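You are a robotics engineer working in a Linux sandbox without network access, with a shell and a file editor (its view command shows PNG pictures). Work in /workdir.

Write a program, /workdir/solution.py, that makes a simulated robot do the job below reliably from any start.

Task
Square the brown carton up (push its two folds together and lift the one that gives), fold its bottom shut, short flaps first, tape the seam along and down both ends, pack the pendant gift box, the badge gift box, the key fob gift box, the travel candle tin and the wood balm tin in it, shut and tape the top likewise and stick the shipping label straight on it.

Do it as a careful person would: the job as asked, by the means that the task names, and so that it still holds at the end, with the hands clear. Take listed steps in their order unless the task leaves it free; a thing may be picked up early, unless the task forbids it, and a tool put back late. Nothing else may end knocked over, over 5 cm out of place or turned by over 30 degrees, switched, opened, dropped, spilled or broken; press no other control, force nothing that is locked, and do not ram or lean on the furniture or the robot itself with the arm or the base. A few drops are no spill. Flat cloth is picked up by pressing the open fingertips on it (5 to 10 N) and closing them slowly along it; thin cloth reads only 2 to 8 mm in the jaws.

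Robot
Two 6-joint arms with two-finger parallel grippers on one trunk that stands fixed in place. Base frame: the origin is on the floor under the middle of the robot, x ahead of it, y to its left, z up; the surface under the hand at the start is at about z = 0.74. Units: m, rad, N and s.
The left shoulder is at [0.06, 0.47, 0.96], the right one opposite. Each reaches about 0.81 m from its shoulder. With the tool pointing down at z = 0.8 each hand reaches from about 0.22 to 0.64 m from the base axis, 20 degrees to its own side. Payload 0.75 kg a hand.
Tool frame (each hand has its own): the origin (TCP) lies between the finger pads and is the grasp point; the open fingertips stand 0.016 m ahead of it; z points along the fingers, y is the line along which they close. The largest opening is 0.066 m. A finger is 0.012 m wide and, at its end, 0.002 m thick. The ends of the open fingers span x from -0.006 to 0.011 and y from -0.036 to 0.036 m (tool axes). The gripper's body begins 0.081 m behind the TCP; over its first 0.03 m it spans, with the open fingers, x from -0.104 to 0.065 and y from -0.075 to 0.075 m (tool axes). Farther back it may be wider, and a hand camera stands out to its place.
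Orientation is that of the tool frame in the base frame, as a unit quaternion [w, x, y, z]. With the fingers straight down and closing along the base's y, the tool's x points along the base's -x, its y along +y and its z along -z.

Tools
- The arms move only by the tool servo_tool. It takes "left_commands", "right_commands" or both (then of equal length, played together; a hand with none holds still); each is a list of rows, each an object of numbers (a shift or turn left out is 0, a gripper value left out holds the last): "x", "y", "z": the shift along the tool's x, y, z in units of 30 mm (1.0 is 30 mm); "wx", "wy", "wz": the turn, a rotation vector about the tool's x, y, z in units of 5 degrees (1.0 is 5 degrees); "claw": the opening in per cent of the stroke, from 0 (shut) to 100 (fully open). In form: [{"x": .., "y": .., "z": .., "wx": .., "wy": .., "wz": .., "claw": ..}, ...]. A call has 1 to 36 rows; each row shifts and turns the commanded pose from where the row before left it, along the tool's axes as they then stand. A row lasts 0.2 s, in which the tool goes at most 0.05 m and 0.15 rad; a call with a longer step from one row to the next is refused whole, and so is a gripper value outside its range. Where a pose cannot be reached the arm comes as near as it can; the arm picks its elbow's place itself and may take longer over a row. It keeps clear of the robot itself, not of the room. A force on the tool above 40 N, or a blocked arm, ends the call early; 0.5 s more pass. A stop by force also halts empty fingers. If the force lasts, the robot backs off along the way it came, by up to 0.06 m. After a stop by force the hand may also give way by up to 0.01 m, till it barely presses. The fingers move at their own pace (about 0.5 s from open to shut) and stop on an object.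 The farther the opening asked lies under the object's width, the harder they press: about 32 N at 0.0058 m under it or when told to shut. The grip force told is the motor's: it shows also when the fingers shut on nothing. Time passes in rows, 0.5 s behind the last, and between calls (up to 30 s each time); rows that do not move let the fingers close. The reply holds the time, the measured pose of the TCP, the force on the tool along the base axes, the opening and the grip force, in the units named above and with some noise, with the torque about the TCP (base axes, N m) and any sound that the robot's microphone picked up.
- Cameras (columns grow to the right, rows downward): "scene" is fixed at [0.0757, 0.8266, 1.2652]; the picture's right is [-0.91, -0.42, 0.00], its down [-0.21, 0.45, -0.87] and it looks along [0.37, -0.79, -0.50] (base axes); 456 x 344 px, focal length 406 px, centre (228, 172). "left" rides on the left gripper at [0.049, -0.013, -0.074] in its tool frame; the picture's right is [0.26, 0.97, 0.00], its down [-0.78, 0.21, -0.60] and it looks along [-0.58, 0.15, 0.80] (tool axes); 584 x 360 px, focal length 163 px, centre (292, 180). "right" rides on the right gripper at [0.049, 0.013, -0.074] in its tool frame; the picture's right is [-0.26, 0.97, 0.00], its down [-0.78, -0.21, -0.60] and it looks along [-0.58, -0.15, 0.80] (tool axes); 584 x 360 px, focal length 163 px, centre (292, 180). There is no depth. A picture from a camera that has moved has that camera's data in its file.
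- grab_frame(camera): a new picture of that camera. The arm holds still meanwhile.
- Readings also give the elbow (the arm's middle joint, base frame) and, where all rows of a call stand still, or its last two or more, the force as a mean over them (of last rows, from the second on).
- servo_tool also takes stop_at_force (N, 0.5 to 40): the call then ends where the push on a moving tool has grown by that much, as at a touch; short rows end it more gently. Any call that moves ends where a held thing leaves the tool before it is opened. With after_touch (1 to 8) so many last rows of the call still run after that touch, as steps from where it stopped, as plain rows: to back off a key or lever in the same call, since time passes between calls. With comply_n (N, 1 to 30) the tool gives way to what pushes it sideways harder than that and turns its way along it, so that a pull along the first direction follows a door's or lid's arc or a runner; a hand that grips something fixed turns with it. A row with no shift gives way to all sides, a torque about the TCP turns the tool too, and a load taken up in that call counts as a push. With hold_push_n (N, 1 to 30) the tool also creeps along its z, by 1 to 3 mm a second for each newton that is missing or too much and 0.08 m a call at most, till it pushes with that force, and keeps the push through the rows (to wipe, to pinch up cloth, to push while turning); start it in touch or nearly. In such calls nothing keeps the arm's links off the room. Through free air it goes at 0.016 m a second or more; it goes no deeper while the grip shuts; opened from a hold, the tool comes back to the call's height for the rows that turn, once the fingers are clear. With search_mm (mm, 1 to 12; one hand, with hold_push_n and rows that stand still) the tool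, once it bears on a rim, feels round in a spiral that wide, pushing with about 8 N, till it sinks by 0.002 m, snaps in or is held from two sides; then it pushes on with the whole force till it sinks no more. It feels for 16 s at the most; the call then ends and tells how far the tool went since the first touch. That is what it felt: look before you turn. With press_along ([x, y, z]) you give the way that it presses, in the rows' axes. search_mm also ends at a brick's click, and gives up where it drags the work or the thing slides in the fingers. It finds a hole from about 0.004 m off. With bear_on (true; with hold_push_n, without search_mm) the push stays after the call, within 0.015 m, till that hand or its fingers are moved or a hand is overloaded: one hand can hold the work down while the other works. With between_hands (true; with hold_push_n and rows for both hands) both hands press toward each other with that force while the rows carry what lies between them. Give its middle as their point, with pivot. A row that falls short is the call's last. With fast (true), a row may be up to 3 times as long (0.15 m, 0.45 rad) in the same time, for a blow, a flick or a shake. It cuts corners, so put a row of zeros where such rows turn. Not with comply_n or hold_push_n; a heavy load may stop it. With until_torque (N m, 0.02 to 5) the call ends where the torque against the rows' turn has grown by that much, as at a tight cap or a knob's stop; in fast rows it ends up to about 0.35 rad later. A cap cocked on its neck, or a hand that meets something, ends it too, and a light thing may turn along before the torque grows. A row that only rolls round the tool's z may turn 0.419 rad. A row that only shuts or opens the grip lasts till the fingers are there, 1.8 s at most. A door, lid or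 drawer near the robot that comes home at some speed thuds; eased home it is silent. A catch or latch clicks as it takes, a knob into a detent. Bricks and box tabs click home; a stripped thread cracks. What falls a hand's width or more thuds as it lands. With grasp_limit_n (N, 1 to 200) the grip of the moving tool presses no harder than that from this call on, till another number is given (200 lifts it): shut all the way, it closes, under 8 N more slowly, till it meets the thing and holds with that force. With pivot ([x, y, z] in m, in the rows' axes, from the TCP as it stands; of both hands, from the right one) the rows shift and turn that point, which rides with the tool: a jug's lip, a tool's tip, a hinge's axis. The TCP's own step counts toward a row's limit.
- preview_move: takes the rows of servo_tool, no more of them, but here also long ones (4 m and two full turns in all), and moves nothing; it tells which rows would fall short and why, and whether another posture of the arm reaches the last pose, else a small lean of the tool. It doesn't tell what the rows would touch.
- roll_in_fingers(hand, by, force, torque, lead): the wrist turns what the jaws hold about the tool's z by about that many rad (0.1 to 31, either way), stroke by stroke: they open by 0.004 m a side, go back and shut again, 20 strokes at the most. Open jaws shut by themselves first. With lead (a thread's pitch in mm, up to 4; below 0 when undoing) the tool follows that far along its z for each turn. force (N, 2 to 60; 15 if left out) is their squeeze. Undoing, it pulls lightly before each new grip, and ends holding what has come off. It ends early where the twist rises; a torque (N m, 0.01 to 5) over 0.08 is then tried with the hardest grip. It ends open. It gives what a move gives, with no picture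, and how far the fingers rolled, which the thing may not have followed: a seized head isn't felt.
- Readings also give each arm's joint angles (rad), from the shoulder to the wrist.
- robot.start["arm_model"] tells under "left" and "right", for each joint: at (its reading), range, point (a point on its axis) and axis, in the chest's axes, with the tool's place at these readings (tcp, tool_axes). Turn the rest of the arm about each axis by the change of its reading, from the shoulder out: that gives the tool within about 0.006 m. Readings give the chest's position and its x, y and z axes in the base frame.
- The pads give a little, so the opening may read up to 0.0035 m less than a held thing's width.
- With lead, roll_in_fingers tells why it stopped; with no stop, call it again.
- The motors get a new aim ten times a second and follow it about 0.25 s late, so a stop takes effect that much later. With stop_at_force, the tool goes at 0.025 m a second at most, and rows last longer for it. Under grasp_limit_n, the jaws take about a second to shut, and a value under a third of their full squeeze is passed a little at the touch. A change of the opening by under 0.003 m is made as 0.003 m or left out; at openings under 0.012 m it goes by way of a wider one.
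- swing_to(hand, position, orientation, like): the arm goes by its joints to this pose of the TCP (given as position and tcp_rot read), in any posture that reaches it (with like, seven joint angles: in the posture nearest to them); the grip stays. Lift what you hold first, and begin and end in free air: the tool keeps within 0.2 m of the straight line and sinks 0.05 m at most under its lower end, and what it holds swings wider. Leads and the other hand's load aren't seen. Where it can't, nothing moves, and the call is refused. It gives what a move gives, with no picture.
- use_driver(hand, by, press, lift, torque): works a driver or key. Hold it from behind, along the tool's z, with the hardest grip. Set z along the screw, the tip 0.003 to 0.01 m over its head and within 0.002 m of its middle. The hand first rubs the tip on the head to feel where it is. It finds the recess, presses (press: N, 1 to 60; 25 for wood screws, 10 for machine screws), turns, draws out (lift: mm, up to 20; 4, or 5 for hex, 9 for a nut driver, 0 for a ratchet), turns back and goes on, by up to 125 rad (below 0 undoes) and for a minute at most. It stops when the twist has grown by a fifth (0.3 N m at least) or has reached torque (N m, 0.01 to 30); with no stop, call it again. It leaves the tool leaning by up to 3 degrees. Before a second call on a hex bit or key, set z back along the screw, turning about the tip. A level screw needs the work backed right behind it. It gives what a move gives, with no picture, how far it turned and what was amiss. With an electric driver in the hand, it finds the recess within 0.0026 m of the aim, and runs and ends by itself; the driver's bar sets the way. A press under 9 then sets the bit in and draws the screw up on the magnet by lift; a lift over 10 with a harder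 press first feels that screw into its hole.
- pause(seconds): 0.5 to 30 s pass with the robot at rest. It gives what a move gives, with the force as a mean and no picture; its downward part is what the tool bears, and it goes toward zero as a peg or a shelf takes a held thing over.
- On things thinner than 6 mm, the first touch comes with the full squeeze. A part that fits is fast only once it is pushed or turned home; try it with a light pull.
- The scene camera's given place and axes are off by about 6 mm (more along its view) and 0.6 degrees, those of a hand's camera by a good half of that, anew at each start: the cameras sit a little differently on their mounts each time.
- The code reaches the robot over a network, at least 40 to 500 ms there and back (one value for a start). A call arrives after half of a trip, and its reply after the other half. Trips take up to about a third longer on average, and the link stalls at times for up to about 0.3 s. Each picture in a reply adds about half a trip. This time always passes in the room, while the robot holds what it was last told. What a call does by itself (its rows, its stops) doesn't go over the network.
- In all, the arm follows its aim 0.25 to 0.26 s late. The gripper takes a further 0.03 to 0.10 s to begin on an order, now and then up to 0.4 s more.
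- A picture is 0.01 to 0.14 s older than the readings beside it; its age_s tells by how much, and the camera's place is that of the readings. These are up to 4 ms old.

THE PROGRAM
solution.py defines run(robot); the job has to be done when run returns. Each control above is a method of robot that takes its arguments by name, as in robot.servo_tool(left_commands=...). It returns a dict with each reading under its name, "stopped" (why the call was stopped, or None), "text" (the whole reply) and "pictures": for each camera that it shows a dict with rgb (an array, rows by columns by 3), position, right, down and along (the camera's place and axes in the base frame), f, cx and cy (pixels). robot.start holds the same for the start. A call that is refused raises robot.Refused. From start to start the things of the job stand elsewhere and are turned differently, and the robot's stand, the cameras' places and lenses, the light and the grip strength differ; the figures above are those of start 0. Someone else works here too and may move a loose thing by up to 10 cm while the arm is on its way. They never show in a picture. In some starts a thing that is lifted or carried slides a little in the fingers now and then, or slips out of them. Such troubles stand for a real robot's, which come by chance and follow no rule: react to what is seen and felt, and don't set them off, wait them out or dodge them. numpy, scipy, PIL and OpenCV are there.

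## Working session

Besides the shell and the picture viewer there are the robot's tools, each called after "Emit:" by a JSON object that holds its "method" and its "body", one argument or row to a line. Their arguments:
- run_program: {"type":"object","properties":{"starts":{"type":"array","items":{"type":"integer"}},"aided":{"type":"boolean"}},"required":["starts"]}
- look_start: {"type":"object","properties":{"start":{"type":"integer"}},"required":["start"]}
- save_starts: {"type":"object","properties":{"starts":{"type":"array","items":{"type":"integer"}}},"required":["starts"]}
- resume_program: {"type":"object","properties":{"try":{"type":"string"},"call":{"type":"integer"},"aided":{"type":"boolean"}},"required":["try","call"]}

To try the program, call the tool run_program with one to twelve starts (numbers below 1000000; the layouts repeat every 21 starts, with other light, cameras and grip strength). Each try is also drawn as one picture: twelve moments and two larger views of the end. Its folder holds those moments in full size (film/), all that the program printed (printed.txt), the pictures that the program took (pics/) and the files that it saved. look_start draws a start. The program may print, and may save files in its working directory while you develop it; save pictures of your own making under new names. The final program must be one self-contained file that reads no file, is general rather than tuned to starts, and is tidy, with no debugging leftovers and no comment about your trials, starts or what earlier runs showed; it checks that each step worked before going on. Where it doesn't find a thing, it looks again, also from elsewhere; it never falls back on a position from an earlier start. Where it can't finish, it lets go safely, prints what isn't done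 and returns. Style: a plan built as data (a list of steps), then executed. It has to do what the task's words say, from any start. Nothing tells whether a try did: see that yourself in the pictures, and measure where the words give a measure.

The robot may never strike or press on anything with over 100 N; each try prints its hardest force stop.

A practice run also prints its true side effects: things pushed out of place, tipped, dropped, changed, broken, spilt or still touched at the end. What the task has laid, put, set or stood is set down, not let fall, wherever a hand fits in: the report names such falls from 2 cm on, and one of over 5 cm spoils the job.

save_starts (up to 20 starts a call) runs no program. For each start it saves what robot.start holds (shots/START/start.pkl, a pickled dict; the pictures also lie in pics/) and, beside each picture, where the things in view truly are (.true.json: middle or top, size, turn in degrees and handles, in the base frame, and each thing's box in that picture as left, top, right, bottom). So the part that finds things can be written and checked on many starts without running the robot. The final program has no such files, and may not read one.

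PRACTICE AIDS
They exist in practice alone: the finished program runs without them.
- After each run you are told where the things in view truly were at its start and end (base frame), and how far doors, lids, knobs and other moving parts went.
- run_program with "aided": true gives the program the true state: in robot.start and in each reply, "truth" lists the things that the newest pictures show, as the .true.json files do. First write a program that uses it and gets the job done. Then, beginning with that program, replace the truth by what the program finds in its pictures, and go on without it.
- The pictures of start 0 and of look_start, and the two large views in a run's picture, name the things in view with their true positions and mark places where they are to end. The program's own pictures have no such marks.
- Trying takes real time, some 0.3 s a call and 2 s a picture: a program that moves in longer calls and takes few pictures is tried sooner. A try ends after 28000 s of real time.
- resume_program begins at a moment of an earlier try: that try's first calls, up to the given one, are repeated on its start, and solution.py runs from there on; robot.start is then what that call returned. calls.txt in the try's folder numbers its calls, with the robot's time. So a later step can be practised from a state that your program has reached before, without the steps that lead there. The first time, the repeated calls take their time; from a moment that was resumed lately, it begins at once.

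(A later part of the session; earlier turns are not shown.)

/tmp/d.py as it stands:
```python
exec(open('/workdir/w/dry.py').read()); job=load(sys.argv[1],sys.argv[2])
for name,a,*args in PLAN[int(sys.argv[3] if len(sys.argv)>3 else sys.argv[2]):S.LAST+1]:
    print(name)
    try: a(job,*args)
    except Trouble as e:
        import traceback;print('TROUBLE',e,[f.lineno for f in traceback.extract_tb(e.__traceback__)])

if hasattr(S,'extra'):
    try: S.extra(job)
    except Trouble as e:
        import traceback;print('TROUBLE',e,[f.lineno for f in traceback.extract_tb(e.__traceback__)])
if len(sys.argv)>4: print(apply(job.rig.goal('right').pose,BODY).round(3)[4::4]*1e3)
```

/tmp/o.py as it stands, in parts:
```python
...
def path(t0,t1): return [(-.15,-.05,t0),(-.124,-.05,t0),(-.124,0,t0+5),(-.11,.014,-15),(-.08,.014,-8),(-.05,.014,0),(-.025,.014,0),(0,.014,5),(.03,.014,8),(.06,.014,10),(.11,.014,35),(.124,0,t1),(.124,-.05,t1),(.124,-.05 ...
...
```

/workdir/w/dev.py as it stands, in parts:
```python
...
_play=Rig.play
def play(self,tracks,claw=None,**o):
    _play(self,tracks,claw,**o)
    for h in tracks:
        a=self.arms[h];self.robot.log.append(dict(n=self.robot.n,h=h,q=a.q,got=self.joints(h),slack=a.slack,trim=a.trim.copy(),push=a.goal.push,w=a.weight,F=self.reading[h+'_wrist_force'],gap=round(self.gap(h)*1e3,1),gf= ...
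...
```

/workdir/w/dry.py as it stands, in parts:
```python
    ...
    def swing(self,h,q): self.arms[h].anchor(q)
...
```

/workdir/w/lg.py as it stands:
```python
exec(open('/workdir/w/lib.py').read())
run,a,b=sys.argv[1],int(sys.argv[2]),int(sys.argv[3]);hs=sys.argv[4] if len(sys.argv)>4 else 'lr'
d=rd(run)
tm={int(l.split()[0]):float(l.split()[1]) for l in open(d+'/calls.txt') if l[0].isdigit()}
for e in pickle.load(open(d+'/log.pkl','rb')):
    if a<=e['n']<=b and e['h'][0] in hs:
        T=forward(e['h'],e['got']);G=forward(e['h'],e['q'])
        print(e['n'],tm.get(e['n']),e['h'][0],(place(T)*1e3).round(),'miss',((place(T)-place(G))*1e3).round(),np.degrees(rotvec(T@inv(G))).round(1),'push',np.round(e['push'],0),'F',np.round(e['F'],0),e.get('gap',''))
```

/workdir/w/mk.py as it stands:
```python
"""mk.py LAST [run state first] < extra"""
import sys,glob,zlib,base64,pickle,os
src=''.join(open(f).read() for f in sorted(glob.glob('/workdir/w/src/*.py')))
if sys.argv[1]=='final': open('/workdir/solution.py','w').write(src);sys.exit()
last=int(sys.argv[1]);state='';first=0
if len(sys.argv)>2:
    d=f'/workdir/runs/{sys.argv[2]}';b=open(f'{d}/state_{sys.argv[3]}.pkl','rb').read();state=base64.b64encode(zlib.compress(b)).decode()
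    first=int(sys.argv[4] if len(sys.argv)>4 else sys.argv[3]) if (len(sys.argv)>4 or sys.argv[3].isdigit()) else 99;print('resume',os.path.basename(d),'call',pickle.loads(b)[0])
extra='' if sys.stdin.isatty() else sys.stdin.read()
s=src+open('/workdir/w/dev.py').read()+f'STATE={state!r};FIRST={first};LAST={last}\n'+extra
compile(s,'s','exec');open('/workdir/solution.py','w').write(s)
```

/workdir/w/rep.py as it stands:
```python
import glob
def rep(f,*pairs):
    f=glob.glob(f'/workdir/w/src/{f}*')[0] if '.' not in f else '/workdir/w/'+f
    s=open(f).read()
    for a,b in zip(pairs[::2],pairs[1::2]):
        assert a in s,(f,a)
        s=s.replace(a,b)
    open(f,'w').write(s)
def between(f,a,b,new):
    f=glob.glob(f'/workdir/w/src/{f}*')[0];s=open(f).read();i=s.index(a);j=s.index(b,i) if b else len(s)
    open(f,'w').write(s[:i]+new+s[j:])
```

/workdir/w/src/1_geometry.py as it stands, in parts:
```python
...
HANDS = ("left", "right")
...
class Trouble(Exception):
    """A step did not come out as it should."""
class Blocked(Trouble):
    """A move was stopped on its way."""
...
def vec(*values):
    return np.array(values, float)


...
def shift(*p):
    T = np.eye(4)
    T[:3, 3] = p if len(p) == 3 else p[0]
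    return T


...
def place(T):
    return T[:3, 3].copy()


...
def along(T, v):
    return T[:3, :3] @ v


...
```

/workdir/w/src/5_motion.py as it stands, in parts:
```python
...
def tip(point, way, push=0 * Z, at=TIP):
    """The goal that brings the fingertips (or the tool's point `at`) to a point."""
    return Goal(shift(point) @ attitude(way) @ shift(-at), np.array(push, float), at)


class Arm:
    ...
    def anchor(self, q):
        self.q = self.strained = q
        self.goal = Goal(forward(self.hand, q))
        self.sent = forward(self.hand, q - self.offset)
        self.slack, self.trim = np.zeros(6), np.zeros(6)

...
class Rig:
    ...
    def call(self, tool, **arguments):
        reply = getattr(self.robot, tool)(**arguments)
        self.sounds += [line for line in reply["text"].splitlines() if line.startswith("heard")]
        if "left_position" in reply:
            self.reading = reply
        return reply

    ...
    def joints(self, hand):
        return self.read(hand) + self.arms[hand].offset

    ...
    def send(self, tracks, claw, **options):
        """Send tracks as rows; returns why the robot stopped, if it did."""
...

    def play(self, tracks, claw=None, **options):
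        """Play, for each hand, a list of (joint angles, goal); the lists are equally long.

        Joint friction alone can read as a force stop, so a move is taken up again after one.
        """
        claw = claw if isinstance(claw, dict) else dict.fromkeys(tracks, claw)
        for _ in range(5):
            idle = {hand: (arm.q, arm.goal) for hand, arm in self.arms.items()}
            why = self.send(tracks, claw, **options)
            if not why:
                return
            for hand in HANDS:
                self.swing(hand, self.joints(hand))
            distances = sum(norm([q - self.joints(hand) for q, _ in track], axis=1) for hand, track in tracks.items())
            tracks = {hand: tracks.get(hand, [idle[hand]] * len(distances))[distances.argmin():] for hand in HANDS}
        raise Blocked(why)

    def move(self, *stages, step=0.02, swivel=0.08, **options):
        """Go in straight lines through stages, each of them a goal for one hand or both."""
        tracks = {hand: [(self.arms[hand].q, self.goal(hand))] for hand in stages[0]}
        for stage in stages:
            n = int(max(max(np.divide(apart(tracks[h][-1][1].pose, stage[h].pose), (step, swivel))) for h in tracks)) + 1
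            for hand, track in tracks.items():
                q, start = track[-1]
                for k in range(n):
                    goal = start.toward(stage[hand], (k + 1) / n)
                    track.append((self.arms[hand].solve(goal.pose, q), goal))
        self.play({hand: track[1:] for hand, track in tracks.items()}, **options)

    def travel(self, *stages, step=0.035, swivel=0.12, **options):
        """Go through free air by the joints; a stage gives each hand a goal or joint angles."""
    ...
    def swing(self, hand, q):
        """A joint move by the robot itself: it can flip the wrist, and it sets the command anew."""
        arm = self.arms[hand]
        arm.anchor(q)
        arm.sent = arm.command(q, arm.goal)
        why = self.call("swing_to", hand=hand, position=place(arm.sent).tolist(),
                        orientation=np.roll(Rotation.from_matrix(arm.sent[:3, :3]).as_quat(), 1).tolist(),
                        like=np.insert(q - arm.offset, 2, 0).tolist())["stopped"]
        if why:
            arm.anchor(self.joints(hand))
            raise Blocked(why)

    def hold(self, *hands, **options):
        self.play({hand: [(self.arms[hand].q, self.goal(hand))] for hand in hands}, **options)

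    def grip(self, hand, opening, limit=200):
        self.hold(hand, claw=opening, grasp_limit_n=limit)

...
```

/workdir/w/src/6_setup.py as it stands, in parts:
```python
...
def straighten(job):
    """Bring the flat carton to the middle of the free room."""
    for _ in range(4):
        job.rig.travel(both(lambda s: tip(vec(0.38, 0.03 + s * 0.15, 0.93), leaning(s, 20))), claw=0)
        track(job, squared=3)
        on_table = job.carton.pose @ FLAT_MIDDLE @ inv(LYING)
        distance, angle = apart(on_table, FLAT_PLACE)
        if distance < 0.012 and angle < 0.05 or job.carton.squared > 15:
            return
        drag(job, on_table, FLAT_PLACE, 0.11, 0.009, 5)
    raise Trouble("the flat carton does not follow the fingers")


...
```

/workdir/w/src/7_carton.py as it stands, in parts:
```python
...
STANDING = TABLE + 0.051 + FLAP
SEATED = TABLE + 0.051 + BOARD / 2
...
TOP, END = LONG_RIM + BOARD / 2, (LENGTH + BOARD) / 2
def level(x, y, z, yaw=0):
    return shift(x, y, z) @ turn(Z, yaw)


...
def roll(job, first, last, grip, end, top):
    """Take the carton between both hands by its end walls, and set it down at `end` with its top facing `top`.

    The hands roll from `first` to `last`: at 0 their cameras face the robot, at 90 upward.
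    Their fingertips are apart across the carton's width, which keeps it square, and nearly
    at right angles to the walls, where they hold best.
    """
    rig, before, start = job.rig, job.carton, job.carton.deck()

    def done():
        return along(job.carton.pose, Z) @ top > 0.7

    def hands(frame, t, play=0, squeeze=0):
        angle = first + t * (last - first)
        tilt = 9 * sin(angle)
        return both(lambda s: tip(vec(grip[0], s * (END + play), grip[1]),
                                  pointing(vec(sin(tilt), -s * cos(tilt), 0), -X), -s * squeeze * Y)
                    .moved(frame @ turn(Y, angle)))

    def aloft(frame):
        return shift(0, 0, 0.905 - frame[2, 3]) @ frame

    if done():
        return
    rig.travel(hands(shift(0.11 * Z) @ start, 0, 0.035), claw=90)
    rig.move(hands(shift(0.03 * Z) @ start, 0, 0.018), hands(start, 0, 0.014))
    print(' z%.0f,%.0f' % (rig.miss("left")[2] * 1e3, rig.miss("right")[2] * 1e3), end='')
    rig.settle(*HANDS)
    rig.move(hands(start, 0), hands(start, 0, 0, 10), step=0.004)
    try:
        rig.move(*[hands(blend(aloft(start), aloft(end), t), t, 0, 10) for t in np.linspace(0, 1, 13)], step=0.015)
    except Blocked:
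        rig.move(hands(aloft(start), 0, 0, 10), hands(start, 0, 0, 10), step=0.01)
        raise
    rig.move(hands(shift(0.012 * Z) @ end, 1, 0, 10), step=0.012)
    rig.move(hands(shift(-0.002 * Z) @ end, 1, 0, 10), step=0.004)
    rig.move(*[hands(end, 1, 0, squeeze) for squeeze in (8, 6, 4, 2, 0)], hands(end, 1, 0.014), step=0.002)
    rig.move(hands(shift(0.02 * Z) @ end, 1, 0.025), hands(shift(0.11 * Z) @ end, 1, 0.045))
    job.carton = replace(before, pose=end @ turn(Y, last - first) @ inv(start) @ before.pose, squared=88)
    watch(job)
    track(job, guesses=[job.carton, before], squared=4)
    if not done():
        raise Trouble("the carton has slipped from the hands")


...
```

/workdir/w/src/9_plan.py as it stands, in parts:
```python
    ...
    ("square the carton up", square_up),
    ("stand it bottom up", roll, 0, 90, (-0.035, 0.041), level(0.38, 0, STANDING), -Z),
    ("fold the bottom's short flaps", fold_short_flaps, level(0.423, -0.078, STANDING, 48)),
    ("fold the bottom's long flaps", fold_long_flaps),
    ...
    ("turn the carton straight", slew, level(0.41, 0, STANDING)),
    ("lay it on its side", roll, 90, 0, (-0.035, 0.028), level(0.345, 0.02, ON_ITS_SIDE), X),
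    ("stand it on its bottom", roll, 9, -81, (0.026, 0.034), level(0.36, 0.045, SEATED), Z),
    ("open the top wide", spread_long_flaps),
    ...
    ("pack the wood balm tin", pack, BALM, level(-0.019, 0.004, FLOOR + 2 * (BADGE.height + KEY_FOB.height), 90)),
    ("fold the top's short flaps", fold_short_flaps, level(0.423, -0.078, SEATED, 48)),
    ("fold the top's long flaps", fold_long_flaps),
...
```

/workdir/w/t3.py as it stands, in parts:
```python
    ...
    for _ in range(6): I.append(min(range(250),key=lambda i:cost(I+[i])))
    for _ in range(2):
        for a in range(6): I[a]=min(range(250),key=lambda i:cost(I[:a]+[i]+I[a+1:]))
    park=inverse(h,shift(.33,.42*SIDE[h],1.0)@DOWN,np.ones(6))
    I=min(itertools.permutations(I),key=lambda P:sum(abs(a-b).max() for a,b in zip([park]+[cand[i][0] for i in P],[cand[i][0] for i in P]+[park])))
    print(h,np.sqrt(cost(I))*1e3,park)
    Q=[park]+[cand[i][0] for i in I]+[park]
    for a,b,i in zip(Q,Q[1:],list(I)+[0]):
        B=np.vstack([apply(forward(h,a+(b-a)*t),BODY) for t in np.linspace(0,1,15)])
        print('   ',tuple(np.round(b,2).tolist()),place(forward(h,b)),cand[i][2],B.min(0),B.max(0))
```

Emit:
{"method": "run_program", "body": {
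  "starts": [9,11,3,12,22,31],
  "aided": true
}}

```text
start 9: the program ran to its end; ended at 472 s after 293 calls; force stops 4, the hardest at 40 N; side effects: none; picture: runs/100_start9/film.png
truly, at the start (base frame, m): brown carton middle [0.425, 0.105, 0.742], turned -90.0 degrees; pendant gift box middle [0.31, 0.295, 0.753], turned -86.0 degrees; brown carton inside top [0.38, 0.105, 0.818], turned -90.0 degrees; badge gift box middle [0.315, 0.39, 0.756], turned -96.0 degrees; key fob gift box middle [0.395, 0.3, 0.751], turned -93.0 degrees; travel candle tin middle [0.405, 0.4, 0.759], turned -90.0 degrees; wood balm tin middle [0.435, -0.39, 0.752], turned -90.0 degrees; shipping label middle [0.54, 0.34, 0.815], turned -90.0 degrees; brown carton back bottom flap middle [0.336, -0.045, 0.751], turned to 0.0 degrees (shut 90.0, open 0.0); brown carton front bottom flap middle [0.336, 0.105, 0.742], turned to 0.0 degrees (shut 90.0, open 0.0); brown carton back wall middle [0.425, -0.045, 0.751], turned to 178.0 degrees (shut 90.0, open 0.0); brown carton left bottom flap middle [0.34, 0.14, 0.748], turned to 0.0 degrees (shut 90.0, open 0.0); brown carton left wall middle [0.425, 0.14, 0.748], turned to 2.0 degrees (shut 90.0, open 0.0); brown carton back top flap middle [0.514, -0.045, 0.751], turned to 0.0 degrees (shut 90.0, open 0.0); label feeder middle [0.566, 0.34, 0.777], turned -90.0 degrees; brown carton front top flap middle [0.514, 0.105, 0.742], turned to 0.0 degrees (shut 90.0, open 0.0)
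truly, at the end (base frame, m): brown carton middle [0.367, -0.134, 0.866], turned -41.0 degrees; pendant gift box middle [0.31, 0.295, 0.753], turned -86.0 degrees; brown carton inside top [0.418, -0.077, 0.911], turned -41.0 degrees; badge gift box middle [0.315, 0.39, 0.756], turned -96.0 degrees; key fob gift box middle [0.395, 0.3, 0.751], turned -93.0 degrees; travel candle tin middle [0.405, 0.4, 0.759], turned -90.0 degrees; wood balm tin middle [0.435, -0.39, 0.752], turned -90.0 degrees; shipping label middle [0.54, 0.34, 0.815], turned -90.0 degrees; brown carton front bottom flap middle [0.393, -0.106, 0.917], turned to 90.5 degrees (shut 90.0, open 0.0); brown carton right bottom flap middle [0.477, -0.127, 0.906], turned to 100.7 degrees (shut 90.0, open 0.0); brown carton left bottom flap middle [0.363, -0.031, 0.906], turned to 101.2 degrees (shut 90.0, open 0.0); brown carton left wall middle [0.336, -0.005, 0.866], turned to 87.4 degrees (shut 90.0, open 0.0); brown carton right wall middle [0.505, -0.152, 0.866], turned to 87.4 degrees (shut 90.0, open 0.0); brown carton back bottom flap middle [0.448, -0.052, 0.917], turned to 90.6 degrees (shut 90.0, open 0.0); brown carton back wall middle [0.474, -0.023, 0.866], turned to 92.6 degrees (shut 90.0, open 0.0); brown carton front top flap middle [0.367, -0.135, 0.778], turned to -0.2 degrees (shut 90.0, open 0.0)
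truly, parts that move: brown carton back bottom flap turns from 90 (shut) to 0 (open) degrees: 0 at the start, -1.5 to 90.6 on the way, 90.6 at the end; brown carton front bottom flap turns from 90 (shut) to 0 (open) degrees: 0 at the start, -1.5 to 90.6 on the way, 90.5 at the end; brown carton back wall turns from 90 (shut) to 0 (open) degrees: 178 at the start, 45 to 178 on the way, 92.6 at the end; brown carton left bottom flap turns from 90 (shut) to 0 (open) degrees: 0 at the start, 0 to 172 on the way, 101.2 at the end; brown carton left wall turns from 90 (shut) to 0 (open) degrees: 2 at the start, 2 to 135 on the way, 87.4 at the end; brown carton back top flap turns from 90 (shut) to 0 (open) degrees: 0 at the start, -0.7 to 1.3 on the way, 0.8 at the end; brown carton front top flap turns from 90 (shut) to 0 (open) degrees: 0 at the start, -0.2 to 1.9 on the way, -0.2 at the end; brown carton left top flap turns from 90 (shut) to 0 (open) degrees: 0 at the start, 0 to 0 on the way, 0 at the end
 [0] m0.95 m0.94 h8.1 span 1 m0.95 [1] >> 73  front [0.41, -0.016, 0.742] yaw -1.0 tilt 0 est [415.2 -17.  742. ] -1.0 79 w 78.7
 z1,2 m0.94 [2] >> 87  c 370,3,866 y-1 e 6,-2,-0 0.4 w 85.3
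    # 95 STOP row 1 (left hand): the held thing left the tool; the commanded pose is now
    # 101 STOP row 1 (left hand): the held thing left the tool; the commanded pose is now
    # 103 STOP ft hand): the held thing left the tool; the commanded pose is now the meas
Could not fold the bottom's short flaps: stopped (left hand): the held thing left the tool; the commanded pose is now the measured one.
   FAILED at call 103 ['fold_short_flaps:1158', 'move:757', 'play:1779', 'play:742', 'swing:785']
 >> 104  c 369,-2,867 y2 e 6,2,-1 -3.0 w 88.4 lb 161 rb 161
 m0.83 m0.94 [3] >> 140  c 419,-77,866 y48 e 2,-5,-0 0.6 w 87.2 lb 111 rb 112
 m0.89 [4]    # 179 STOP row 3 (right hand): the force on the tool passed its limit at 40 N (the re
43/f3 26/f3 5/f3     # 208 STOP row 4 (right hand): the force on the tool passed its limit at 40 N (the re
    # 211 STOP row 4 (right hand): the force on the tool passed its limit at 40 N (the re
    # 214 STOP row 5 (right hand): the force on the tool passed its limit at 40 N (the re
4/f4 26/f3 43/f4  m0.89 [5]

start 11: the program ran to its end; ended at 221 s after 151 calls; force stops 0; side effects: none; picture: runs/100_start11/film.png
truly, at the start (base frame, m): brown carton middle [0.425, 0.105, 0.742], turned -90.0 degrees; pendant gift box middle [0.31, 0.295, 0.753], turned -86.0 degrees; brown carton inside top [0.38, 0.105, 0.818], turned -90.0 degrees; badge gift box middle [0.315, 0.39, 0.756], turned -96.0 degrees; key fob gift box middle [0.395, 0.3, 0.751], turned -93.0 degrees; travel candle tin middle [0.405, 0.4, 0.759], turned -90.0 degrees; wood balm tin middle [0.435, -0.39, 0.752], turned -90.0 degrees; shipping label middle [0.54, 0.34, 0.815], turned -90.0 degrees; brown carton back bottom flap middle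 [0.336, -0.045, 0.751], turned to 0.0 degrees (shut 90.0, open 0.0); brown carton back wall middle [0.425, -0.045, 0.751], turned to 178.0 degrees (shut 90.0, open 0.0); brown carton front bottom flap middle [0.336, 0.105, 0.742], turned to 0.0 degrees (shut 90.0, open 0.0); brown carton back top flap middle [0.514, -0.045, 0.751], turned to 0.0 degrees (shut 90.0, open 0.0); brown carton left bottom flap middle [0.34, 0.14, 0.748], turned to 0.0 degrees (shut 90.0, open 0.0); label feeder middle [0.566, 0.34, 0.777], turned -90.0 degrees; brown carton left wall middle [0.425, 0.14, 0.748], turned to 2.0 degrees (shut 90.0, open 0.0); brown carton front top flap middle [0.514, 0.105, 0.742], turned to 0.0 degrees (shut 90.0, open 0.0)
truly, at the end (base frame, m): brown carton middle [0.354, -0.069, 0.866], turned -18.0 degrees; pendant gift box middle [0.31, 0.295, 0.753], turned -86.0 degrees; brown carton inside top [0.377, 0.004, 0.911], turned -18.0 degrees; badge gift box middle [0.315, 0.39, 0.756], turned -96.0 degrees; key fob gift box middle [0.395, 0.3, 0.751], turned -93.0 degrees; travel candle tin middle [0.405, 0.4, 0.759], turned -90.0 degrees; wood balm tin middle [0.435, -0.39, 0.752], turned -90.0 degrees; shipping label middle [0.54, 0.34, 0.815], turned -90.0 degrees; red tape gun middle [0.449, -0.283, 0.769], turned 5.0 degrees; label feeder middle [0.566, 0.34, 0.777], turned -90.0 degrees; brown carton front bottom flap middle [0.354, -0.068, 0.955], turned to 1.4 degrees (shut 90.0, open 0.0); brown carton left bottom flap middle [0.304, 0.018, 0.951], turned to -1.1 degrees (shut 90.0, open 0.0); brown carton back bottom flap middle [0.467, 0.033, 0.955], turned to 1.4 degrees (shut 90.0, open 0.0); brown carton right bottom flap middle [0.517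, -0.053, 0.951], turned to -1.2 degrees (shut 90.0, open 0.0); brown carton front top flap middle [0.354, -0.069, 0.778], turned to -0.3 degrees (shut 90.0, open 0.0); brown carton left wall middle [0.304, 0.018, 0.866], turned to 59.3 degrees (shut 90.0, open 0.0)
truly, parts that move: brown carton back bottom flap turns from 90 (shut) to 0 (open) degrees: 0 at the start, -0.5 to 3.3 on the way, 1.4 at the end; brown carton back wall turns from 90 (shut) to 0 (open) degrees: 178 at the start, 45 to 178 on the way, 120.7 at the end; brown carton front bottom flap turns from 90 (shut) to 0 (open) degrees: 0 at the start, -3.4 to 2.9 on the way, 1.4 at the end; brown carton back top flap turns from 90 (shut) to 0 (open) degrees: 0 at the start, 0 to 0 on the way, 0 at the end; brown carton left bottom flap turns from 90 (shut) to 0 (open) degrees: 0 at the start, -1.1 to 5.5 on the way, -1.1 at the end; brown carton left wall turns from 90 (shut) to 0 (open) degrees: 2 at the start, 2 to 135 on the way, 59.3 at the end; brown carton front top flap turns from 90 (shut) to 0 (open) degrees: 0 at the start, -2.5 to 0 on the way, -0.3 at the end; brown carton left top flap turns from 90 (shut) to 0 (open) degrees: 0 at the start, 0 to 0 on the way, -0 at the end
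 [0] m1.00 m1.00 h5.7 h7.2 span 1 m0.89 [1] >> 88  front [0.416, -0.014, 0.742] yaw 0.0 tilt 0 est [413.6  -8.8 742. ] -0.4 75 w 75.3
 z1,3 m0.97 [2] >> 103  front [0.303, 0.025, 0.866] yaw 0.0 tilt 90 est [302.   27.1 866. ] 0.2 73 w 73.0
Could not fold the bottom's short flaps: a short flap is not in the jaws.
   FAILED at call 112 ['fold_short_flaps:1156']
 >> 113  front [0.326, -0.017, 0.866] yaw 73.0 tilt 90 est [302.   27.1 866. ] 0.2 73 w 31.9 ft -2 bb 3
 m0.37Could not fold the bottom's short flaps: the carton does not look as it should.
   FAILED at call 129 ['track:905']
 >> 130  front [0.354, -0.069, 0.866] yaw 72.0 tilt 90 est [302.   27.1 866. ] 0.2 73 w 59.3
 m0.27Could not fold the bottom's short flaps: the carton does not look as it should.
   FAILED at call 142 ['track:905']
 >> 143  front [0.354, -0.069, 0.866] yaw 72.0 tilt 90 est [302.   27.1 866. ] 0.2 73 w 59.3
GAVE UP

start 3: the program ran to its end; ended at 471 s after 278 calls; force stops 3, the hardest at 40 N; side effects: none; picture: runs/100_start3/film.png
truly, at the start (base frame, m): brown carton middle [0.391, 0.121, 0.742], turned -74.0 degrees; pendant gift box middle [0.346, 0.309, 0.753], turned -72.0 degrees; brown carton inside top [0.349, 0.109, 0.818], turned -74.0 degrees; badge gift box middle [0.292, 0.403, 0.756], turned -103.0 degrees; key fob gift box middle [0.441, 0.336, 0.751], turned -98.0 degrees; travel candle tin middle [0.418, 0.423, 0.759], turned -100.0 degrees; wood balm tin middle [0.551, -0.4, 0.752], turned -93.0 degrees; shipping label middle [0.555, 0.34, 0.815], turned -60.0 degrees; brown carton back bottom flap middle [0.348, -0.047, 0.751], turned to 0.0 degrees (shut 90.0, open 0.0); brown carton front bottom flap middle [0.306, 0.097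, 0.742], turned to 0.0 degrees (shut 90.0, open 0.0); brown carton left bottom flap middle [0.3, 0.131, 0.748], turned to 0.0 degrees (shut 90.0, open 0.0); brown carton back wall middle [0.433, -0.023, 0.751], turned to 178.0 degrees (shut 90.0, open 0.0); label feeder middle [0.577, 0.353, 0.777], turned -60.0 degrees; brown carton left wall middle [0.382, 0.155, 0.748], turned to 2.0 degrees (shut 90.0, open 0.0); brown carton left top flap middle [0.463, 0.179, 0.748], turned to 0.0 degrees (shut 90.0, open 0.0); brown carton front top flap middle [0.477, 0.146, 0.742], turned to 0.0 degrees (shut 90.0, open 0.0)
truly, at the end (base frame, m): brown carton middle [0.366, -0.134, 0.866], turned -40.0 degrees; pendant gift box middle [0.346, 0.309, 0.753], turned -72.0 degrees; brown carton inside top [0.415, -0.075, 0.911], turned -40.0 degrees; badge gift box middle [0.292, 0.403, 0.756], turned -103.0 degrees; key fob gift box middle [0.441, 0.336, 0.751], turned -98.0 degrees; travel candle tin middle [0.418, 0.423, 0.759], turned -100.0 degrees; shipping label middle [0.555, 0.34, 0.815], turned -60.0 degrees; brown carton front bottom flap middle [0.391, -0.105, 0.917], turned to 90.3 degrees (shut 90.0, open 0.0); brown carton right bottom flap middle [0.476, -0.123, 0.909], turned to 96.3 degrees (shut 90.0, open 0.0); brown carton left bottom flap middle [0.36, -0.031, 0.909], turned to 96.3 degrees (shut 90.0, open 0.0); brown carton left wall middle [0.332, -0.006, 0.866], turned to 87.5 degrees (shut 90.0, open 0.0); brown carton right wall middle [0.504, -0.149, 0.866], turned to 87.5 degrees (shut 90.0, open 0.0); brown carton back bottom flap middle [0.445, -0.05, 0.917], turned to 90.5 degrees (shut 90.0, open 0.0); brown carton back wall middle [0.469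, -0.02, 0.866], turned to 92.5 degrees (shut 90.0, open 0.0); brown carton front top flap middle [0.367, -0.134, 0.778], turned to 0.7 degrees (shut 90.0, open 0.0); red tape gun middle [0.45, -0.282, 0.769], turned 4.0 degrees
truly, parts that move: brown carton back bottom flap turns from 90 (shut) to 0 (open) degrees: 0 at the start, -3 to 90.6 on the way, 90.5 at the end; brown carton front bottom flap turns from 90 (shut) to 0 (open) degrees: 0 at the start, -2.8 to 90.6 on the way, 90.3 at the end; brown carton left bottom flap turns from 90 (shut) to 0 (open) degrees: 0 at the start, 0 to 172 on the way, 96.3 at the end; brown carton back wall turns from 90 (shut) to 0 (open) degrees: 178 at the start, 45 to 178 on the way, 92.5 at the end; brown carton left wall turns from 90 (shut) to 0 (open) degrees: 2 at the start, 2 to 135 on the way, 87.5 at the end; brown carton left top flap turns from 90 (shut) to 0 (open) degrees: 0 at the start, 0 to 0 on the way, 0 at the end; brown carton front top flap turns from 90 (shut) to 0 (open) degrees: 0 at the start, 0 to 4 on the way, 0.7 at the end; brown carton back top flap turns from 90 (shut) to 0 (open) degrees: 0 at the start, -2.4 to 1.5 on the way, 0.9 at the end
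 [0] m1.06 m1.00 h8.9 h6.1 h7.2 span 3 m1.00 [1] >> 92  front [0.418, -0.014, 0.742] yaw 1.0 tilt 0 est [418.9 -14.2 742. ] -0.2 78 w 78.4
 z2,3 m0.95 [2] >> 105  c 375,-0,866 y-1 e 1,-2,-0 1.0 w 84.5
 m0.95 [3] >> 123  c 417,-77,866 y50 e -0,-1,-0 0.7 w 87.3 lb 109 rb 109
 m0.84 [4]43/f4 25/f3 -2/f3     # 189 STOP row 5 (right hand): the force on the tool passed its limit at 40 N (the re
    # 192 STOP row 5 (right hand): the force on the tool passed its limit at 40 N (the re
    # 195 STOP row 5 (right hand): the force on the tool passed its limit at 40 N (the re
6/f4 25/f4 45/f3  m0.80 [5]

start 12: the program ran to its end; ended at 416 s after 264 calls; force stops 2, the hardest at 40 N; side effects: none; picture: runs/100_start12/film.png
truly, at the start (base frame, m): brown carton middle [0.425, 0.105, 0.742], turned -90.0 degrees; pendant gift box middle [0.31, 0.295, 0.753], turned -86.0 degrees; brown carton inside top [0.38, 0.105, 0.818], turned -90.0 degrees; badge gift box middle [0.315, 0.39, 0.756], turned -96.0 degrees; key fob gift box middle [0.395, 0.3, 0.751], turned -93.0 degrees; travel candle tin middle [0.405, 0.4, 0.759], turned -90.0 degrees; wood balm tin middle [0.435, -0.39, 0.752], turned -90.0 degrees; shipping label middle [0.54, 0.34, 0.815], turned -90.0 degrees; brown carton back bottom flap middle [0.336, -0.045, 0.751], turned to 0.0 degrees (shut 90.0, open 0.0); brown carton back wall middle [0.425, -0.045, 0.751], turned to 178.0 degrees (shut 90.0, open 0.0); brown carton front bottom flap middle [0.336, 0.105, 0.742], turned to 0.0 degrees (shut 90.0, open 0.0); brown carton back top flap middle [0.514, -0.045, 0.751], turned to 0.0 degrees (shut 90.0, open 0.0); brown carton left bottom flap middle [0.34, 0.14, 0.748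], turned to 0.0 degrees (shut 90.0, open 0.0); label feeder middle [0.566, 0.34, 0.777], turned -90.0 degrees; brown carton left wall middle [0.425, 0.14, 0.748], turned to 2.0 degrees (shut 90.0, open 0.0); brown carton front top flap middle [0.514, 0.105, 0.742], turned to 0.0 degrees (shut 90.0, open 0.0)
truly, at the end (base frame, m): brown carton middle [0.369, -0.127, 0.866], turned -42.0 degrees; pendant gift box middle [0.31, 0.295, 0.753], turned -86.0 degrees; brown carton inside top [0.42, -0.07, 0.911], turned -42.0 degrees; badge gift box middle [0.315, 0.39, 0.756], turned -96.0 degrees; key fob gift box middle [0.395, 0.3, 0.751], turned -93.0 degrees; travel candle tin middle [0.405, 0.4, 0.759], turned -90.0 degrees; wood balm tin middle [0.435, -0.39, 0.752], turned -90.0 degrees; shipping label middle [0.54, 0.34, 0.815], turned -90.0 degrees; brown carton front bottom flap middle [0.394, -0.098, 0.917], turned to 90.4 degrees (shut 90.0, open 0.0); brown carton right bottom flap middle [0.479, -0.121, 0.91], turned to 95.0 degrees (shut 90.0, open 0.0); brown carton left bottom flap middle [0.367, -0.024, 0.909], turned to 95.8 degrees (shut 90.0, open 0.0); brown carton left wall middle [0.34, 0.003, 0.866], turned to 87.4 degrees (shut 90.0, open 0.0); brown carton right wall middle [0.506, -0.147, 0.866], turned to 87.4 degrees (shut 90.0, open 0.0); brown carton back bottom flap middle [0.451, -0.046, 0.917], turned to 90.4 degrees (shut 90.0, open 0.0); brown carton back wall middle [0.477, -0.017, 0.866], turned to 92.6 degrees (shut 90.0, open 0.0); brown carton front top flap middle [0.369, -0.126, 0.778], turned to 0.9 degrees (shut 90.0, open 0.0)
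truly, parts that move: brown carton back bottom flap turns from 90 (shut) to 0 (open) degrees: 0 at the start, -1.1 to 90.5 on the way, 90.4 at the end; brown carton back wall turns from 90 (shut) to 0 (open) degrees: 178 at the start, 45 to 178 on the way, 92.6 at the end; brown carton front bottom flap turns from 90 (shut) to 0 (open) degrees: 0 at the start, -1.1 to 90.5 on the way, 90.4 at the end; brown carton back top flap turns from 90 (shut) to 0 (open) degrees: 0 at the start, -2.2 to 0.9 on the way, 0.6 at the end; brown carton left bottom flap turns from 90 (shut) to 0 (open) degrees: 0 at the start, 0 to 172 on the way, 95.8 at the end; brown carton left wall turns from 90 (shut) to 0 (open) degrees: 2 at the start, 2 to 135 on the way, 87.4 at the end; brown carton front top flap turns from 90 (shut) to 0 (open) degrees: 0 at the start, 0 to 1.3 on the way, 0.9 at the end; brown carton left top flap turns from 90 (shut) to 0 (open) degrees: 0 at the start, 0 to 0 on the way, 0 at the end
 [0] m1.02 m1.01 h6.3 h5.9 h7.4 span -0 m0.94 [1] >> 95  front [0.416, -0.013, 0.742] yaw 0.0 tilt 0 est [415.3 -16.6 742. ] -0.1 78 w 78.0
 z2,3 m0.94 [2] >> 108  c 376,4,866 y-1 e -0,-4,-0 0.4 w 86.7
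 m0.90 [3] >> 126  c 422,-74,866 y48 e -3,-2,-0 0.2 w 88.5 lb 96 rb 95
 m0.99 [4]44/f4 27/f3 8/f3     # 184 STOP row 5 (right hand): the force on the tool passed its limit at 40 N (the re
9/f1 26/f4 43/f3     # 239 STOP row 4 (right hand): the force on the tool passed its limit at 40 N (the re
 m0.90 [5]

start 22: the program ran to its end; ended at 288 s after 205 calls; force stops 0; side effects: none; picture: runs/100_start22/film.png
truly, at the start (base frame, m): brown carton middle [0.396, 0.104, 0.742], turned -77.0 degrees; pendant gift box middle [0.313, 0.293, 0.753], turned -87.0 degrees; brown carton inside top [0.353, 0.094, 0.818], turned -77.0 degrees; badge gift box middle [0.294, 0.399, 0.756], turned -114.0 degrees; key fob gift box middle [0.428, 0.289, 0.751], turned -84.0 degrees; travel candle tin middle [0.387, 0.386, 0.759], turned -90.0 degrees; wood balm tin middle [0.414, -0.441, 0.752], turned -93.0 degrees; shipping label middle [0.516, 0.389, 0.815], turned -98.0 degrees; brown carton back bottom flap middle [0.345, -0.062, 0.751], turned to 0.0 degrees (shut 90.0, open 0.0); brown carton front bottom flap middle [0.31, 0.084, 0.742], turned to 0.0 degrees (shut 90.0, open 0.0); brown carton left bottom flap middle [0.306, 0.119, 0.748], turned to 0.0 degrees (shut 90.0, open 0.0); brown carton back wall middle [0.431, -0.041, 0.751], turned to 178.0 degrees (shut 90.0, open 0.0); brown carton left wall middle [0.388, 0.139, 0.748], turned to 2.0 degrees (shut 90.0, open 0.0); label feeder middle [0.542, 0.386, 0.777], turned -98.0 degrees; brown carton back top flap middle [0.518, -0.021, 0.751], turned to 0.0 degrees (shut 90.0, open 0.0); brown carton front top flap middle [0.483, 0.125, 0.742], turned to 0.0 degrees (shut 90.0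, open 0.0)
truly, at the end (base frame, m): brown carton middle [0.312, -0.062, 0.866], turned -26.0 degrees; pendant gift box middle [0.313, 0.293, 0.753], turned -87.0 degrees; badge gift box middle [0.294, 0.399, 0.756], turned -114.0 degrees; key fob gift box middle [0.428, 0.289, 0.751], turned -84.0 degrees; travel candle tin middle [0.387, 0.386, 0.759], turned -90.0 degrees; wood balm tin middle [0.414, -0.441, 0.752], turned -93.0 degrees; shipping label middle [0.516, 0.389, 0.815], turned -98.0 degrees; red tape gun middle [0.449, -0.283, 0.769], turned 5.0 degrees; label feeder middle [0.542, 0.386, 0.777], turned -98.0 degrees; brown carton front bottom flap middle [0.313, -0.061, 0.955], turned to 0.5 degrees (shut 90.0, open 0.0); brown carton right bottom flap middle [0.478, -0.073, 0.951], turned to 1.5 degrees (shut 90.0, open 0.0); brown carton left bottom flap middle [0.279, 0.027, 0.951], turned to -0.3 degrees (shut 90.0, open 0.0); brown carton right wall middle [0.478, -0.074, 0.866], turned to 55.5 degrees (shut 90.0, open 0.0); brown carton left wall middle [0.279, 0.027, 0.866], turned to 55.5 degrees (shut 90.0, open 0.0); brown carton front top flap middle [0.312, -0.062, 0.778], turned to -0.2 degrees (shut 90.0, open 0.0); brown carton back bottom flap middle [0.445, 0.015, 0.955], turned to 0.0 degrees (shut 90.0, open 0.0)
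truly, parts that move: brown carton back bottom flap turns from 90 (shut) to 0 (open) degrees: 0 at the start, -0.7 to 1.5 on the way, 0 at the end; brown carton front bottom flap turns from 90 (shut) to 0 (open) degrees: 0 at the start, -1.3 to 1.8 on the way, 0.5 at the end; brown carton left bottom flap turns from 90 (shut) to 0 (open) degrees: 0 at the start, -0.3 to 2.2 on the way, -0.3 at the end; brown carton back wall turns from 90 (shut) to 0 (open) degrees: 178 at the start, 45 to 178 on the way, 124.5 at the end; brown carton left wall turns from 90 (shut) to 0 (open) degrees: 2 at the start, 2 to 135 on the way, 55.5 at the end; brown carton back top flap turns from 90 (shut) to 0 (open) degrees: 0 at the start, -0.3 to 0.3 on the way, 0.3 at the end; brown carton front top flap turns from 90 (shut) to 0 (open) degrees: 0 at the start, -1.4 to 0 on the way, -0.2 at the end; brown carton left top flap turns from 90 (shut) to 0 (open) degrees: 0 at the start, 0 to 0 on the way, 0 at the end
 [0] m1.02 m1.00 m1.01 m1.01Could not square the carton up: the flat carton does not follow the fingers.
   FAILED at call 67 ['square_up:1047', 'open_walls:1023', 'straighten:966']
 >> 68  front [0.404, 0.097, 0.742] yaw 4.0 tilt 0 est [405.  95. 742.] 0.0 2 w 2.0
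 m0.94 m0.95 m1.01 m1.01 h7.8 span 2 m0.79 [1] >> 142  front [0.407, -0.017, 0.742] yaw 2.0 tilt 0 est [415.  -11.2 742. ] 2.5 76 w 77.9
 z1,3 m0.81 [2] >> 157  front [0.29, 0.013, 0.866] yaw 0.0 tilt 90 est [298.4  11.7 866. ] 0.7 80 w 79.6
Could not fold the bottom's short flaps: a short flap is not in the jaws.
   FAILED at call 166 ['fold_short_flaps:1156']
 >> 167  front [0.297, 0.002, 0.866] yaw 64.0 tilt 90 est [298.4  11.7 866. ] 0.7 80 w 24.6
 m0.34Could not fold the bottom's short flaps: the carton does not look as it should.
   FAILED at call 183 ['track:905']
 >> 184  front [0.312, -0.062, 0.866] yaw 64.0 tilt 90 est [298.4  11.7 866. ] 0.7 80 w 55.5
 m0.36Could not fold the bottom's short flaps: the carton does not look as it should.
   FAILED at call 196 ['track:905']
 >> 197  front [0.312, -0.062, 0.866] yaw 64.0 tilt 90 est [298.4  11.7 866. ] 0.7 80 w 55.5
GAVE UP

start 31: the program ran to its end; ended at 209 s after 143 calls; force stops 0; side effects: none; picture: runs/100_start31/film.png
truly, at the start (base frame, m): brown carton middle [0.425, 0.105, 0.742], turned -90.0 degrees; pendant gift box middle [0.31, 0.295, 0.753], turned -86.0 degrees; brown carton inside top [0.38, 0.105, 0.818], turned -90.0 degrees; badge gift box middle [0.315, 0.39, 0.756], turned -96.0 degrees; key fob gift box middle [0.395, 0.3, 0.751], turned -93.0 degrees; travel candle tin middle [0.405, 0.4, 0.759], turned -90.0 degrees; wood balm tin middle [0.435, -0.39, 0.752], turned -90.0 degrees; shipping label middle [0.54, 0.34, 0.815], turned -90.0 degrees; brown carton back bottom flap middle [0.336, -0.045, 0.751], turned to 0.0 degrees (shut 90.0, open 0.0); label feeder middle [0.566, 0.34, 0.777], turned -90.0 degrees; brown carton back wall middle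 [0.425, -0.045, 0.751], turned to 178.0 degrees (shut 90.0, open 0.0); brown carton front bottom flap middle [0.336, 0.105, 0.742], turned to 0.0 degrees (shut 90.0, open 0.0); brown carton left bottom flap middle [0.34, 0.14, 0.748], turned to 0.0 degrees (shut 90.0, open 0.0); brown carton left wall middle [0.425, 0.14, 0.748], turned to 2.0 degrees (shut 90.0, open 0.0); brown carton left top flap middle [0.51, 0.14, 0.748], turned to 0.0 degrees (shut 90.0, open 0.0); brown carton back top flap middle [0.514, -0.045, 0.751], turned to 0.0 degrees (shut 90.0, open 0.0)
truly, at the end (base frame, m): brown carton middle [0.343, -0.057, 0.866], turned -12.0 degrees; pendant gift box middle [0.31, 0.295, 0.753], turned -86.0 degrees; brown carton inside top [0.359, 0.018, 0.911], turned -12.0 degrees; badge gift box middle [0.315, 0.39, 0.756], turned -96.0 degrees; key fob gift box middle [0.395, 0.3, 0.751], turned -93.0 degrees; travel candle tin middle [0.405, 0.4, 0.759], turned -90.0 degrees; wood balm tin middle [0.435, -0.39, 0.752], turned -90.0 degrees; shipping label middle [0.54, 0.34, 0.815], turned -90.0 degrees; red tape gun middle [0.449, -0.283, 0.769], turned 5.0 degrees; label feeder middle [0.566, 0.34, 0.777], turned -90.0 degrees; brown carton front bottom flap middle [0.343, -0.056, 0.955], turned to 1.5 degrees (shut 90.0, open 0.0); brown carton back bottom flap middle [0.448, 0.053, 0.955], turned to 1.4 degrees (shut 90.0, open 0.0); brown carton left bottom flap middle [0.286, 0.024, 0.951], turned to -1.3 degrees (shut 90.0, open 0.0); brown carton back wall middle [0.448, 0.054, 0.866], turned to 122.3 degrees (shut 90.0, open 0.0); brown carton left wall middle [0.287, 0.023, 0.866], turned to 57.7 degrees (shut 90.0, open 0.0); brown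 carton front top flap middle [0.343, -0.057, 0.778], turned to -0.7 degrees (shut 90.0, open 0.0)
truly, parts that move: brown carton back bottom flap turns from 90 (shut) to 0 (open) degrees: 0 at the start, -1.3 to 1.9 on the way, 1.4 at the end; brown carton back wall turns from 90 (shut) to 0 (open) degrees: 178 at the start, 45 to 178 on the way, 122.3 at the end; brown carton front bottom flap turns from 90 (shut) to 0 (open) degrees: 0 at the start, -4.3 to 3.5 on the way, 1.5 at the end; brown carton left bottom flap turns from 90 (shut) to 0 (open) degrees: 0 at the start, -1.3 to 6.3 on the way, -1.3 at the end; brown carton left wall turns from 90 (shut) to 0 (open) degrees: 2 at the start, 2 to 135 on the way, 57.7 at the end; brown carton left top flap turns from 90 (shut) to 0 (open) degrees: 0 at the start, 0 to 0 on the way, 0 at the end; brown carton back top flap turns from 90 (shut) to 0 (open) degrees: 0 at the start, 0 to 0 on the way, 0 at the end; brown carton front top flap turns from 90 (shut) to 0 (open) degrees: 0 at the start, -1.7 to 0 on the way, -0.7 at the end
 [0] m1.01 m1.02 h5.8 h7.2 span 1 m0.96 [1] >> 80  front [0.412, -0.016, 0.742] yaw 0.0 tilt 0 est [417.4 -12.9 742. ] -0.3 77 w 78.0
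 z3,3 m0.90 [2] >> 95  c 370,-1,866 y-4 e 6,0,-0 2.9 w 80.4
Could not fold the bottom's short flaps: a short flap is not in the jaws.
   FAILED at call 104 ['fold_short_flaps:1156']
 >> 105  front [0.318, -0.033, 0.866] yaw 77.0 tilt 90 est [300.6  12.  866. ] -0.7 81 w 31.7 fb 3 bb 2
 m0.12Could not fold the bottom's short flaps: the carton does not look as it should.
   FAILED at call 121 ['track:905']
 >> 122  front [0.343, -0.057, 0.866] yaw 78.0 tilt 90 est [300.6  12.  866. ] -0.7 81 w 57.7
 m0.13Could not fold the bottom's short flaps: the carton does not look as it should.
   FAILED at call 134 ['track:905']
 >> 135  front [0.343, -0.057, 0.866] yaw 78.0 tilt 90 est [300.6  12.  866. ] -0.7 81 w 57.7
GAVE UP
```

```bash
cd /workdir; sed -n '93,105p' runs/100_start9/calls.txt | cut -c1-200; python3 w/lg.py 100_start9 91 103 | cut -c1-130; grep -l "held thing left" runs/09[0-9]_*/printed.txt | wc -l
```

```text
93 172.2 s servo_tool
94 174.6 s servo_tool
95 176.3 s servo_tool
96 177.2 s swing_to
97 178.2 s swing_to
98 179.1 s servo_tool
99 180.2 s servo_tool
100 182.2 s servo_tool
101 183.6 s servo_tool
102 185.2 s swing_to
103 186.0 s swing_to
104 186.2 s grab_frame
105 187.3 s swing_to
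91 168.7 l [379.  70. 903.] miss [-0. -5.  4.] [-0.8 -0.2 -0.3] push [0. 0. 0.] F [-3.  2.  2.] 0.0
91 168.7 r [375. -69. 905.] miss [-2.  6.  6.] [ 1.  -0.2 -0. ] push [0. 0. 0.] F [-3. -1.  2.] 0.0
92 171.3 l [381.  96. 974.] miss [ 2. -0.  0.] [-0.   0.1 -0.3] push [0. 0. 0.] F [-5.  6. -2.] 0.0
92 171.3 r [377. -97. 976.] miss [-0. -1.  2.] [ 0.   0.1 -0.1] push [0. 0. 0.] F [-4. -6. -3.] 0.0
93 172.2 l [381.  97. 959.] miss [ 1.  0. -0.] [ 0.1  0.  -0.1] push [0. 0. 0.] F [ 0. -0.  1.] 56.3
93 172.2 r [376. -96. 961.] miss [-1. -0.  1.] [-0.1 -0.1  0.6] push [0. 0. 0.] F [-0.  0.  3.] 55.8
94 174.6 l [379.  95. 890.] miss [-0. -2.  2.] [-0.5  0.1 -0.5] push [0. 0. 0.] F [ 1. -1.  5.] 56.5
94 174.6 r [377. -95. 892.] miss [-0.  1.  4.] [0.4 0.  0.2] push [0. 0. 0.] F [0. 0. 5.] 56.0
98 179.1 l [377. 102. 887.] miss [-3. -2. -0.] [ 0.1  0.1 -0.6] push [0. 0. 0.] F [ 1. -2. -4.] 25.7
98 179.1 r [ 376. -102.  888.] miss [-1.  1.  1.] [ 0.2  0.3 -0.3] push [0. 0. 0.] F [2. 4. 2.] 25.7
99 180.2 l [381. 110. 889.] miss [2. 3. 1.] [ 0.1 -0.3  0.2] push [0. 0. 0.] F [-5.  7.  1.] 8.5
99 180.2 r [ 379. -110.  887.] miss [ 2. -3. -0.] [-0.2 -0.2 -0.4] push [0. 0. 0.] F [-5. -8. -0.] 8.3
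100 182.2 l [379. 109. 888.] miss [-1.  2.  0.] [-0.3  0.1 -0.1] push [0. 0. 0.] F [ 3. -5. -0.] 15.2
100 182.2 r [ 377. -108.  889.] miss [ 0. -1.  1.] [ 0.4 -0.1 -0.2] push [0. 0. 0.] F [ 6.  6. -0.] 15.2
6
```

```bash
cd /workdir; cat > /tmp/ed.py <<'EOF'
import sys;sys.path.insert(0,'/workdir/w')
from rep import *
rep('6_','if distance < 0.012 and angle < 0.05 or job.carton.squared > 15:','if distance < 0.015 and angle < 0.1 or job.carton.squared > 15:')
rep('7_','''    Their fingertips are apart across the carton's width, which keeps it square, and nearly
    at right angles to the walls, where they hold best.
    """''','''    `grip` gives how far ahead of the middle they hold at 0, how far above it, and by how much the
    right hand is above that and the left below: so their squeeze brings leaning walls square.
    """''',
'''    def done():
        return along(job.carton.pose, Z) @ top > 0.7
''','''    def turned():
        return along(job.carton.pose, Z) @ top > 0.7

    def square():
        return abs(job.carton.squared - 90) < 6
''',
'tip(vec(grip[0], s * (END + play), grip[1]),','tip(vec(grip[0], s * (END + play), grip[1] - s * grip[2]),',
'''    if done():
        return
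    rig.travel(hands(shift(0.11 * Z) @ start, 0, 0.035), claw=90)''','''    if turned():
        if square():
            return
        first = last
    rig.travel(hands(shift(0.11 * Z) @ start, 0, 0.035), claw=94)''',
'''    if not done():
        raise Trouble("the carton has slipped from the hands")''','''    if not turned():
        raise Trouble("the carton has slipped from the hands")
    if not square():
        raise Trouble("the walls are not square")''')
rep('9_','(-0.035, 0.041), level(0.38, 0, STANDING)','(-0.035, 0.032, 0.008), level(0.385, 0, STANDING)','(-0.035, 0.028), level(0.345','(-0.035, 0.028, 0), level(0.345','(0.026, 0.034), level(0.36','(0.026, 0.034, 0), level(0.36',
'level(0.423, -0.078, STANDING, 48)','level(0.415, -0.079, STANDING, 48)','level(0.423, -0.078, SEATED, 48)','level(0.415, -0.079, SEATED, 48)')
between('5_','    def play(','    def move(','''    def play(self, tracks, claw=None, **options):
        """Play, for each hand, a list of (joint angles, goal); the lists are equally long.

        Joint friction alone can read as a force stop, so a move is taken up again while it gets on.
        """
        claw = claw if isinstance(claw, dict) else dict.fromkeys(tracks, claw)
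        idle, stalls = {hand: (arm.q, arm.goal) for hand, arm in self.arms.items()}, 0
        while why := self.send(tracks, claw, **options):
            for hand in HANDS:
                self.swing(hand, self.joints(hand))
            distances = sum(norm([q - self.joints(hand) for q, _ in track], axis=1) for hand, track in tracks.items())
            stalls += distances.argmin() < 2
            if stalls > 3:
                raise Blocked(why)
            tracks = {hand: tracks.get(hand, [idle[hand]] * len(distances))[distances.argmin():] for hand in HANDS}

''')
between('5_','        why = self.call("swing_to"','    def hold(','''        for _ in range(2):
            why = self.call("swing_to", hand=hand, position=place(arm.sent).tolist(),
                            orientation=np.roll(Rotation.from_matrix(arm.sent[:3, :3]).as_quat(), 1).tolist(),
                            like=np.insert(q - arm.offset, 2, 0).tolist())["stopped"]
            if not why:
                return
        arm.anchor(self.joints(hand))
        raise Blocked(why)

''')
EOF
python3 /tmp/ed.py; python3 w/mk.py 19 </dev/null; SKIP="box tin gun shipp" python3 /tmp/d.py 100_start12 2 2>&1 | sed 's/q \[[^]]*\]//' | cut -c1-130; python3 --version
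```

```text
stand it bottom up
 z0,0fold the bottom's short flaps
  line [1166] right 20 rows to [ 496.3 -148.1  887.4]  reach 0.561 phantom 32
  line [1168] right 1 rows to [ 488.9 -141.5  894.3]  reach 0.563 phantom 33
  line [1169] right 5 rows to [ 491.3 -143.7  958.3]  reach 0.589 phantom 52
  line [1170] right 11 rows to [ 478.4 -146.6 1032.7]  reach 0.577 phantom 40
fold the bottom's long flaps
  line [1199] hands 0.031
  line [1200] hands 0.032
tape the bottom
44/f7 26/f7 8/f7 7/f7 26/f7 44/f7   line [1463, 1429, 1407] right 3 rows to [ 247.6   78.5 1167.4]  reach 0.560 phantom 32
  line [1463, 1433] right 18 rows to [ 569.8 -211.6 1136.3]  reach 0.564 phantom 33
turn the carton straight
lay it on its side
 z0,0stand it on its bottom
 z0,0open the top wide
pack the pendant gift box
   low 1.00 0pack the badge gift box
   low 1.00 0pack the key fob gift box
   low 1.00 0  line [1554] left 7 rows to [332.2  45.  885. ]  reach 0.560 phantom 32
  line [1556] left 7 rows to [332.2  45.  810.3]  reach 0.558 phantom 31
  line [1562] left 8 rows to [332.2  45.  885. ]  reach 0.560 phantom 32
pack the travel candle tin
   low 1.00 0pack the wood balm tin
   low 1.00 0fold the top's short flaps
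fold the top's long flaps
tape the top
44/f7 26/f7 8/f7   line [1463, 1426] right 22 rows to [194.  126.7 929.8]  slab 0.862
  line [1463, 1428, 1340] right 1 rows to [195.5 125.4 922.8]  slab 0.855
  line [1463, 1428, 1342] right 1 rows to [195.5 125.4 922.8]  slab 0.855
  line [1463, 1428, 1347] right 3 rows to [201.4 120.  922.8]  slab 0.855
7/f7   line [1463, 1428, 1356] right 2 rows to [195.5 125.4 922.8]  slab 0.855
26/f7 44/f7   line [1463, 1429, 1405] right 14 rows to [247.6  78.5 964.2]  slab 0.828
lay the label on
   feeder 1.00  line [1664, 1619] left 6 rows to [485.5 343.  826.8]  feede@1:-13
  line [1664, 1621, 792] left 1 rows to [485.5 343.  826.8]  feede@1:3
  line [1664, 1623] left 18 rows to [503.5 343.  896.8]  feede@1:6
   hanging [0. 0. 0. 0.] 1.00
  line [1670] hands 0.040
  line [1671, 1593] hands 0.038
press the label down
   lying [0. 0. 0.] 1.00
   lying [0. 0. 0.] 1.00
Python 3.13.15
```

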